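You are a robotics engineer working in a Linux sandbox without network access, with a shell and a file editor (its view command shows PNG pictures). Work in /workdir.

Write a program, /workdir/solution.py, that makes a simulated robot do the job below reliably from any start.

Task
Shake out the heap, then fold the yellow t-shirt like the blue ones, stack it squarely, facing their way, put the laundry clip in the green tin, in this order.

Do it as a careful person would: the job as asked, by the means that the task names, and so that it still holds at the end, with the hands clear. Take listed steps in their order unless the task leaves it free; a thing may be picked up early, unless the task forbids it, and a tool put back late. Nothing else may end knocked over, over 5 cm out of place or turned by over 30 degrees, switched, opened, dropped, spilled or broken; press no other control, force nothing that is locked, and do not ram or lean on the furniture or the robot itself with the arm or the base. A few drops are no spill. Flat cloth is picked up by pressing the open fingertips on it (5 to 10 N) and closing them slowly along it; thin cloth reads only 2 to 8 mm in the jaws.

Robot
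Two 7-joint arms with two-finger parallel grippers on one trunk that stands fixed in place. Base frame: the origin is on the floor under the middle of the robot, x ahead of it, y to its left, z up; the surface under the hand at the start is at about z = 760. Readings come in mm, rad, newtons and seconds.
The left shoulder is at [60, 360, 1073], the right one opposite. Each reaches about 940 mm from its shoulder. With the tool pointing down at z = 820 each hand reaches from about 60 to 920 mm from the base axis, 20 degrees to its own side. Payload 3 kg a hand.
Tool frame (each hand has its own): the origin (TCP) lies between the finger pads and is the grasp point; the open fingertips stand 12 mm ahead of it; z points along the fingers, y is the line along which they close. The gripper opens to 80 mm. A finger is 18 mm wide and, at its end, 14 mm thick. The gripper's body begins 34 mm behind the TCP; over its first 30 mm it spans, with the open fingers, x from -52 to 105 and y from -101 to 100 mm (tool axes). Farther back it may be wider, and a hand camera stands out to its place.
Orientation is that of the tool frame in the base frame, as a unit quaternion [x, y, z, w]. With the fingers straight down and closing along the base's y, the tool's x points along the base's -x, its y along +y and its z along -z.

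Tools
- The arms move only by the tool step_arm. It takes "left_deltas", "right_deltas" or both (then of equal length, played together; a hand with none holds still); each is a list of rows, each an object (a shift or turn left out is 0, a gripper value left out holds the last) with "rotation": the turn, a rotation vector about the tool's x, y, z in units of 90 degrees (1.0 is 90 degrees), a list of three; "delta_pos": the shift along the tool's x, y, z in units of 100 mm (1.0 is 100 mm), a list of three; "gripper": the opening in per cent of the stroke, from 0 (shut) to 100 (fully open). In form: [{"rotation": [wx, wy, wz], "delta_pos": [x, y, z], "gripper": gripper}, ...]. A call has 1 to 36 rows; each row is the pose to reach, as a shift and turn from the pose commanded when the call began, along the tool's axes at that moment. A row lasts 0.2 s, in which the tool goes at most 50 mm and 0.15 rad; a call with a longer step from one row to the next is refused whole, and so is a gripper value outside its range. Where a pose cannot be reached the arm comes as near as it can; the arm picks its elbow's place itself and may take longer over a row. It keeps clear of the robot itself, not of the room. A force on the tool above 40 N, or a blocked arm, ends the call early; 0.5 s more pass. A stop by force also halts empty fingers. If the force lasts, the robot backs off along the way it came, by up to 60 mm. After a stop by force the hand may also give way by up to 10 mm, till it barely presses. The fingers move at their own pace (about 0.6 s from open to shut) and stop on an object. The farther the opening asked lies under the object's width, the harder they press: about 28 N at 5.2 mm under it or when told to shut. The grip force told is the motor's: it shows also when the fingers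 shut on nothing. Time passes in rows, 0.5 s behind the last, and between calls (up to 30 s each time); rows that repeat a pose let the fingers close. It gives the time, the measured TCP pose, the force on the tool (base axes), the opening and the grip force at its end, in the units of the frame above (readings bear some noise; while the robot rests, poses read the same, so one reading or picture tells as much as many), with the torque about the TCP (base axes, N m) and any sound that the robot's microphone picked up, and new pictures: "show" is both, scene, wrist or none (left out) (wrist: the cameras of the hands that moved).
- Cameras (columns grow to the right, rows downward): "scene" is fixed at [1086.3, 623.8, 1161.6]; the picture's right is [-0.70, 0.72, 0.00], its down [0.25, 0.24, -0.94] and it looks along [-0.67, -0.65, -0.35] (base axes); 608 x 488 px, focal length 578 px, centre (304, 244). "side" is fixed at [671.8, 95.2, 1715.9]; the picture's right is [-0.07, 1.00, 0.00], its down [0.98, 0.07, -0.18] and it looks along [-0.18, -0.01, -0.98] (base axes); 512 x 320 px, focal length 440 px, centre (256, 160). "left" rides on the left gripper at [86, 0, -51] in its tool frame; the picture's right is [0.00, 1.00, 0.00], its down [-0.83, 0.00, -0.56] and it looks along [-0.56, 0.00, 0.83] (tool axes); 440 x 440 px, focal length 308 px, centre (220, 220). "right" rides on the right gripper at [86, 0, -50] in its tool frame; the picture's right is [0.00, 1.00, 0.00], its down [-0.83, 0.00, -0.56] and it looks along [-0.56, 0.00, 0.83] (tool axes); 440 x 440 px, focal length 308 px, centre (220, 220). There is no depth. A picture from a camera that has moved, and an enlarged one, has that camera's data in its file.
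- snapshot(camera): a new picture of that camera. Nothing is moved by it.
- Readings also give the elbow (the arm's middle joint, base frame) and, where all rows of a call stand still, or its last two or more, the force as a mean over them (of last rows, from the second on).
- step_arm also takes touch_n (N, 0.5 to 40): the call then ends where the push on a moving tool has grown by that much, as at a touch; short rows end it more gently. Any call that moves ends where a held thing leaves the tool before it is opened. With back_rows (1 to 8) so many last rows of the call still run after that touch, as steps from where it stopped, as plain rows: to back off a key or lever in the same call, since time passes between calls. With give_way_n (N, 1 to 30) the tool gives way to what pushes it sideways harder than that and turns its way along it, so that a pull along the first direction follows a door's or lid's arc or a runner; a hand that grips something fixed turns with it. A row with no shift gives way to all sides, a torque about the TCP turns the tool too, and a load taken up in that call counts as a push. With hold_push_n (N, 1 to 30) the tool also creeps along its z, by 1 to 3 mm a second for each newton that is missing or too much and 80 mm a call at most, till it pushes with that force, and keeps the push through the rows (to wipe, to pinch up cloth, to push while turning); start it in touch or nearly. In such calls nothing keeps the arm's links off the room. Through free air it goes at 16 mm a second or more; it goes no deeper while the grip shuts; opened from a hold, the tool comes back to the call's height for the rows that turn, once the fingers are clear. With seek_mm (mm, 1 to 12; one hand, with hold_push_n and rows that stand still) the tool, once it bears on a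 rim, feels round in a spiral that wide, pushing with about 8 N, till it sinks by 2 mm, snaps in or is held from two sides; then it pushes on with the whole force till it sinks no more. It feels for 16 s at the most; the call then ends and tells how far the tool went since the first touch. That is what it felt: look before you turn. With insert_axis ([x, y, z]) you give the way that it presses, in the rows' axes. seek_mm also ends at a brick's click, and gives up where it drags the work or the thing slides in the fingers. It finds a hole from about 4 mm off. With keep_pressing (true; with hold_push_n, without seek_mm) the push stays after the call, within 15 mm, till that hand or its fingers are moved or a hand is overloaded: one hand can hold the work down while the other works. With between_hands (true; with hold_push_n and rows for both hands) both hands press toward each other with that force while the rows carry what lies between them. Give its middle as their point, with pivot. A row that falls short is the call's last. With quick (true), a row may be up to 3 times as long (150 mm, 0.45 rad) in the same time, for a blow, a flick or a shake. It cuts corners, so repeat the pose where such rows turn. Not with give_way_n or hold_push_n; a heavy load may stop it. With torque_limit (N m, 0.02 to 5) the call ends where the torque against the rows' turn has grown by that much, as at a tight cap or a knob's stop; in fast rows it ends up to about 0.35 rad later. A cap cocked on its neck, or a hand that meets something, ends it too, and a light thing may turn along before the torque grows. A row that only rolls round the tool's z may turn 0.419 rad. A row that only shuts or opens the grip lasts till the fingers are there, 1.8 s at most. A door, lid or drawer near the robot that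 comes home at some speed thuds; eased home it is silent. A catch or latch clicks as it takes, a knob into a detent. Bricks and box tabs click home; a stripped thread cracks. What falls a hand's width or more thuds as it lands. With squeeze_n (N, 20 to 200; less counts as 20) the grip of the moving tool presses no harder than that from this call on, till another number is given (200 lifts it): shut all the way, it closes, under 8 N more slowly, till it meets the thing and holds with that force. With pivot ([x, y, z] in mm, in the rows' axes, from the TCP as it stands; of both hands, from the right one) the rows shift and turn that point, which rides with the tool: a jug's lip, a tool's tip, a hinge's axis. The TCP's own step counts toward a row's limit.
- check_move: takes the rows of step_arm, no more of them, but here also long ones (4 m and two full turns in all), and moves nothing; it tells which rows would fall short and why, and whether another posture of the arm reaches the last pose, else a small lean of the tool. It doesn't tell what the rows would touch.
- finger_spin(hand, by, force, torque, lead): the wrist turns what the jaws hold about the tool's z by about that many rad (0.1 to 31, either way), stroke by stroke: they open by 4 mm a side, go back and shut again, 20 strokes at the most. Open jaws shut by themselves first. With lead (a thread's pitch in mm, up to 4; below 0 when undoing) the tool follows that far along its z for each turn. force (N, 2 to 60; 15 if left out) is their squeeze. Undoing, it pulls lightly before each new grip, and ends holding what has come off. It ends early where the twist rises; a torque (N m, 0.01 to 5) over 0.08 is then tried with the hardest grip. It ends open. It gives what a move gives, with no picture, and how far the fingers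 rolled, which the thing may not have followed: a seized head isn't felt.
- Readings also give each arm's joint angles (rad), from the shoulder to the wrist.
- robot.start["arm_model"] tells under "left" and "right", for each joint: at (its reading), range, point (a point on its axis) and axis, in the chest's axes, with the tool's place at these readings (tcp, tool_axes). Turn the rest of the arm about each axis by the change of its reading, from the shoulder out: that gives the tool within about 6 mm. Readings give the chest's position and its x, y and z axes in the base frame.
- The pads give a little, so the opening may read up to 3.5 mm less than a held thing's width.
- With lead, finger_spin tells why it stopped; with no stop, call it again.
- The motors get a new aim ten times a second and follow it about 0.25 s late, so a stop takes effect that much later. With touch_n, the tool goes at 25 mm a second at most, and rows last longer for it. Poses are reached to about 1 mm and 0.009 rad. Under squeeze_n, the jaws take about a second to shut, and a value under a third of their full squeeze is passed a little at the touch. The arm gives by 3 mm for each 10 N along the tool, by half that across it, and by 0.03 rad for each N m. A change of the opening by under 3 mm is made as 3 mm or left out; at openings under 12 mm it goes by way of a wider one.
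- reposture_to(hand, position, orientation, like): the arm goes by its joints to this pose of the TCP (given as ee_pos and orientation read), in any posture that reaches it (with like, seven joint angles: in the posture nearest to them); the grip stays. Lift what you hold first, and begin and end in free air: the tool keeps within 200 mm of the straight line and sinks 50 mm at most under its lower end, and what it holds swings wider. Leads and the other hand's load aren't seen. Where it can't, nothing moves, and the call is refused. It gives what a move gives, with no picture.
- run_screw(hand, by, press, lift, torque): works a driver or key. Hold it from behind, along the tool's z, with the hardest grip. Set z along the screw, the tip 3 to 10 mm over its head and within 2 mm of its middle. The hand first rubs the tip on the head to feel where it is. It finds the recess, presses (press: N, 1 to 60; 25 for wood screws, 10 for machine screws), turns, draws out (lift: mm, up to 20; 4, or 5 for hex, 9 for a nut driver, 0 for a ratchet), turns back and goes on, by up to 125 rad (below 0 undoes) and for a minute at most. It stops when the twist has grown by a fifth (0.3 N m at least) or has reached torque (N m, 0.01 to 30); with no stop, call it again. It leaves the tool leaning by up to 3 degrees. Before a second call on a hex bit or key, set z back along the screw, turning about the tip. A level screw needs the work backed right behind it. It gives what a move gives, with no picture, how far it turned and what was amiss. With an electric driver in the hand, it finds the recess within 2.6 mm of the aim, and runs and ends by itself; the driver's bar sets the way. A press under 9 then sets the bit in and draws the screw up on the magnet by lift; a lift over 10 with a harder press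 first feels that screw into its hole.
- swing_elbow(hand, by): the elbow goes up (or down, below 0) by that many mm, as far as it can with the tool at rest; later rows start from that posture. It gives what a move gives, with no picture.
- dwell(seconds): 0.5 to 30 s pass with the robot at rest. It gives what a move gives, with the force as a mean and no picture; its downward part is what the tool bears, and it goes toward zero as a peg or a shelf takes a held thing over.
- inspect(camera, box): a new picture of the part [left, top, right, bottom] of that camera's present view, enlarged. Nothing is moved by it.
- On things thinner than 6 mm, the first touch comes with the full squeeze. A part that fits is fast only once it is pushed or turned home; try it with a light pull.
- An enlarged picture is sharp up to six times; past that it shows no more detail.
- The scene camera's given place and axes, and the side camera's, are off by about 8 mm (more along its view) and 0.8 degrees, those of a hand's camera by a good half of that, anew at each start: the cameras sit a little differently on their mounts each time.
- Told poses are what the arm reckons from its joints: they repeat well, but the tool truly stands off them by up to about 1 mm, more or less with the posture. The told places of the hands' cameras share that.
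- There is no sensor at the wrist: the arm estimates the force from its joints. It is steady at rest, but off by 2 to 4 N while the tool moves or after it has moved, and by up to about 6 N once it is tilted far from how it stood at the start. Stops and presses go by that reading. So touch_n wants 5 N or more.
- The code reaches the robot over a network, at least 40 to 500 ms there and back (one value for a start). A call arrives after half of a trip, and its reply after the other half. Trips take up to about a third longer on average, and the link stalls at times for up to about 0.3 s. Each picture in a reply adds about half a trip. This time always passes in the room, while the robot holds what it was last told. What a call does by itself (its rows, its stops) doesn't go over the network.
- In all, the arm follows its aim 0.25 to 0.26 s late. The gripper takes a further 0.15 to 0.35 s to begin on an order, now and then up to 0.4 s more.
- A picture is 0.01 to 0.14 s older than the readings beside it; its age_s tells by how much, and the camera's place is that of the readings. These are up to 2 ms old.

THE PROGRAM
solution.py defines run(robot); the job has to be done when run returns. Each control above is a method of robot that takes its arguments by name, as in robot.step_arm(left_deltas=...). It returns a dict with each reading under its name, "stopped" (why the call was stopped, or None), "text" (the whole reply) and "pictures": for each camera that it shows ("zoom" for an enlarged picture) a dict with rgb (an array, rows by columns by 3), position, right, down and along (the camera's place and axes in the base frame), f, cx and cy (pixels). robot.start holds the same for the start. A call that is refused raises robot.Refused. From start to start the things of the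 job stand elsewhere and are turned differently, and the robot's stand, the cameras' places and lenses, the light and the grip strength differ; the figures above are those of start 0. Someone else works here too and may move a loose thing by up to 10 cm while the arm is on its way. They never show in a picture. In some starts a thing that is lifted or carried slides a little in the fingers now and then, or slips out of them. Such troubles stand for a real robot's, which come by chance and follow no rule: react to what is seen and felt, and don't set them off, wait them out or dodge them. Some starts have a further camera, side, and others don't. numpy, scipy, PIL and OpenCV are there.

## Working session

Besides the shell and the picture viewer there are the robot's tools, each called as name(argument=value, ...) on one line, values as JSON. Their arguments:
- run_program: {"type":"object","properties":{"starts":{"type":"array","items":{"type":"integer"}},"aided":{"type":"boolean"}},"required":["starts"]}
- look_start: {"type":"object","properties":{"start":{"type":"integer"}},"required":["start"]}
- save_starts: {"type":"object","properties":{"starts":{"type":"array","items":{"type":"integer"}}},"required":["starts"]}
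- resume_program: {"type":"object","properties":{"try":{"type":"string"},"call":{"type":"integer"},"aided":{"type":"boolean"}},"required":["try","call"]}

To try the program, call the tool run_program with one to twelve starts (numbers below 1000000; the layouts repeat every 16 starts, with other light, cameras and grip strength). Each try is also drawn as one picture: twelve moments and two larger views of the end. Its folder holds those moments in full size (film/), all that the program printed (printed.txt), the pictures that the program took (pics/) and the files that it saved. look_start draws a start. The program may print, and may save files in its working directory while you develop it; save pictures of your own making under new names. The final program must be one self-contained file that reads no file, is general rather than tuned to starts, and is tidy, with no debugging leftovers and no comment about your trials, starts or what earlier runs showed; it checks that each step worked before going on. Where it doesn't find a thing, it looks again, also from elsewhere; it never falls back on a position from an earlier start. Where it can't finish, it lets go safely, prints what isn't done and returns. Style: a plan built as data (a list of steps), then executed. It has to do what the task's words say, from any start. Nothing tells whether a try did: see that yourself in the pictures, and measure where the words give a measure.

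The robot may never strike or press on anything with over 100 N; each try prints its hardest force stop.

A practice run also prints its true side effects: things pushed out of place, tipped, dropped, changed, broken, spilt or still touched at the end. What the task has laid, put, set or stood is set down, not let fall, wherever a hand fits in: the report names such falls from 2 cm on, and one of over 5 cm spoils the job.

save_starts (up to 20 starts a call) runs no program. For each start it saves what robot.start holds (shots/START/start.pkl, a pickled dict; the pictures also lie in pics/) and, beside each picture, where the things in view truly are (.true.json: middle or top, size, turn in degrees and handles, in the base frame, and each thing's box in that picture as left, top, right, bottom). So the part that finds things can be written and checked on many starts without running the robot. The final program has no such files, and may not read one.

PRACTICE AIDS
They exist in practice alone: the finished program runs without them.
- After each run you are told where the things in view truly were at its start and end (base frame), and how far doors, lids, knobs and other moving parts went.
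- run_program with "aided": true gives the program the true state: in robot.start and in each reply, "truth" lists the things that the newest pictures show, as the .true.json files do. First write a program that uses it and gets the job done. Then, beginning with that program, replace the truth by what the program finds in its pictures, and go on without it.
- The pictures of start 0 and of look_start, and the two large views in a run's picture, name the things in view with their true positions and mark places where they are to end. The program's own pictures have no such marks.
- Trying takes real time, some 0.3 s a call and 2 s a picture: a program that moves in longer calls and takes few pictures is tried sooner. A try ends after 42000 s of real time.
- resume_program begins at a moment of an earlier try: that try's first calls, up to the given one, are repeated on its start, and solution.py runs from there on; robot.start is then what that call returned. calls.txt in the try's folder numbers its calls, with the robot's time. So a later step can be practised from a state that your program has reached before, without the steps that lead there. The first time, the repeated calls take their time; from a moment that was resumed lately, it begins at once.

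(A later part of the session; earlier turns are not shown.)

View /workdir/pics/end031.png

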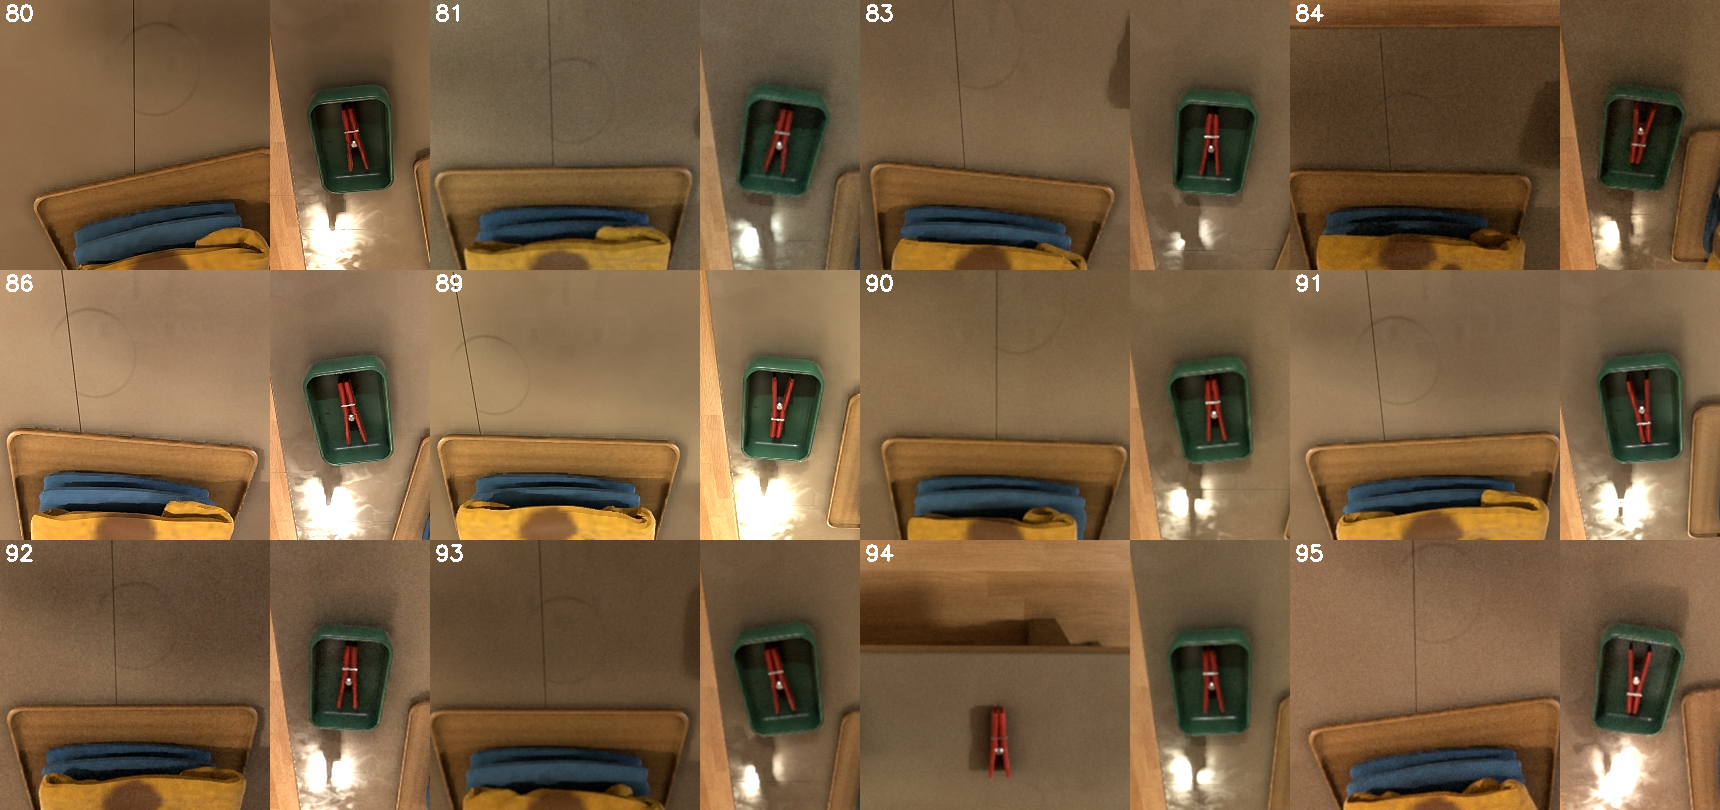

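View /workdir/pics/redo031.png

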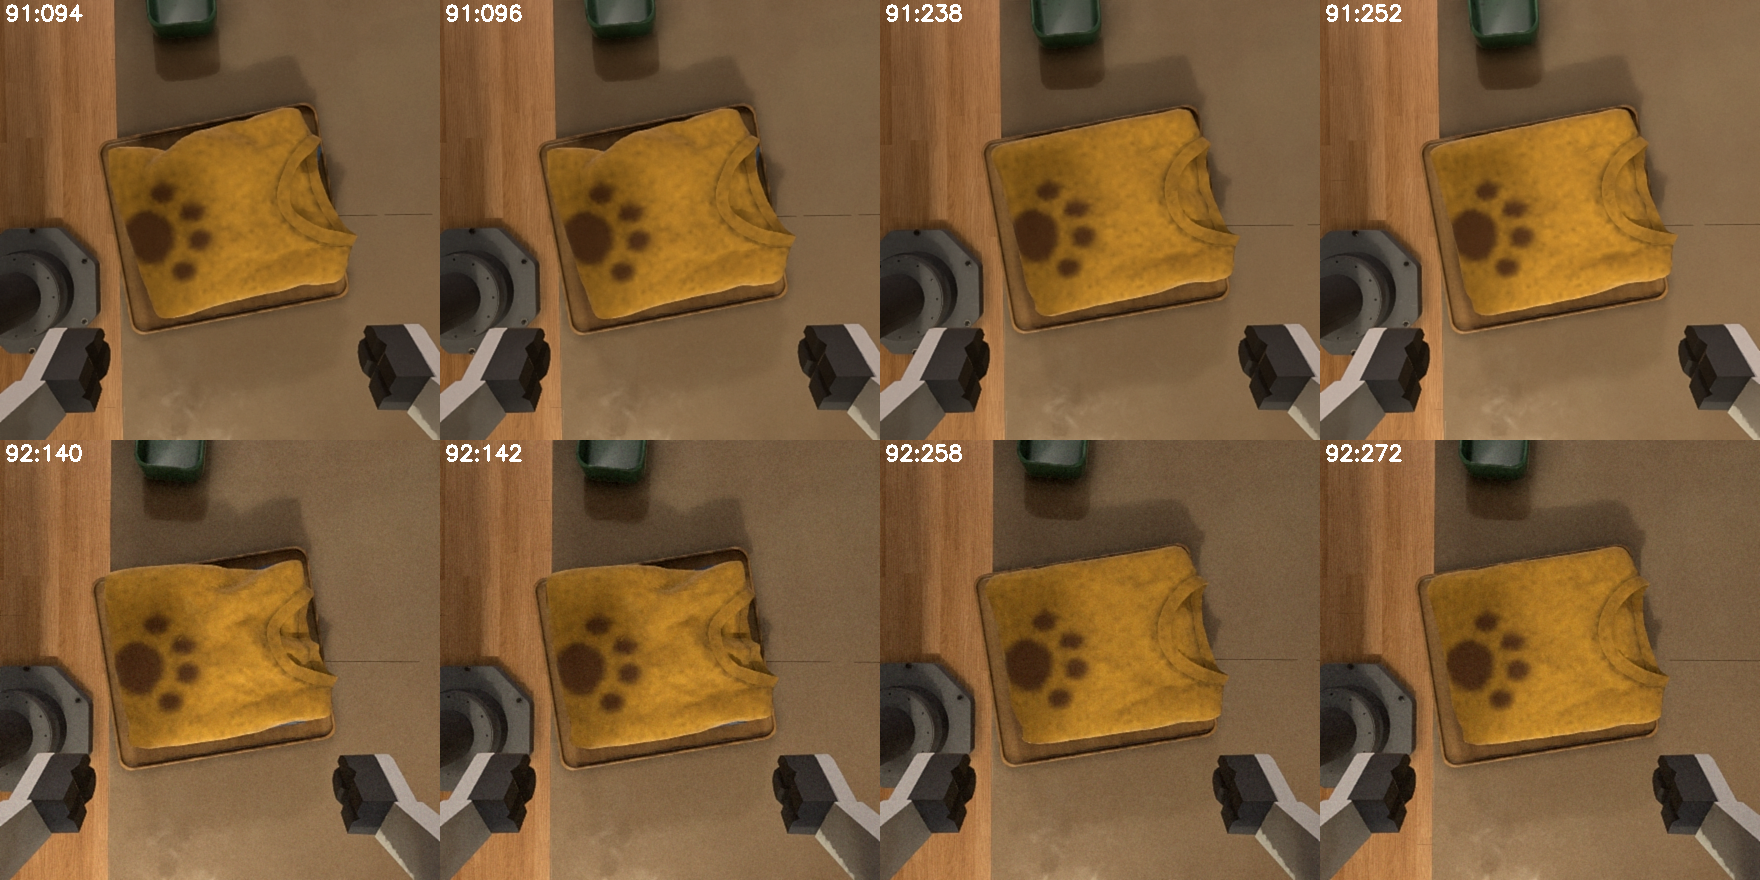

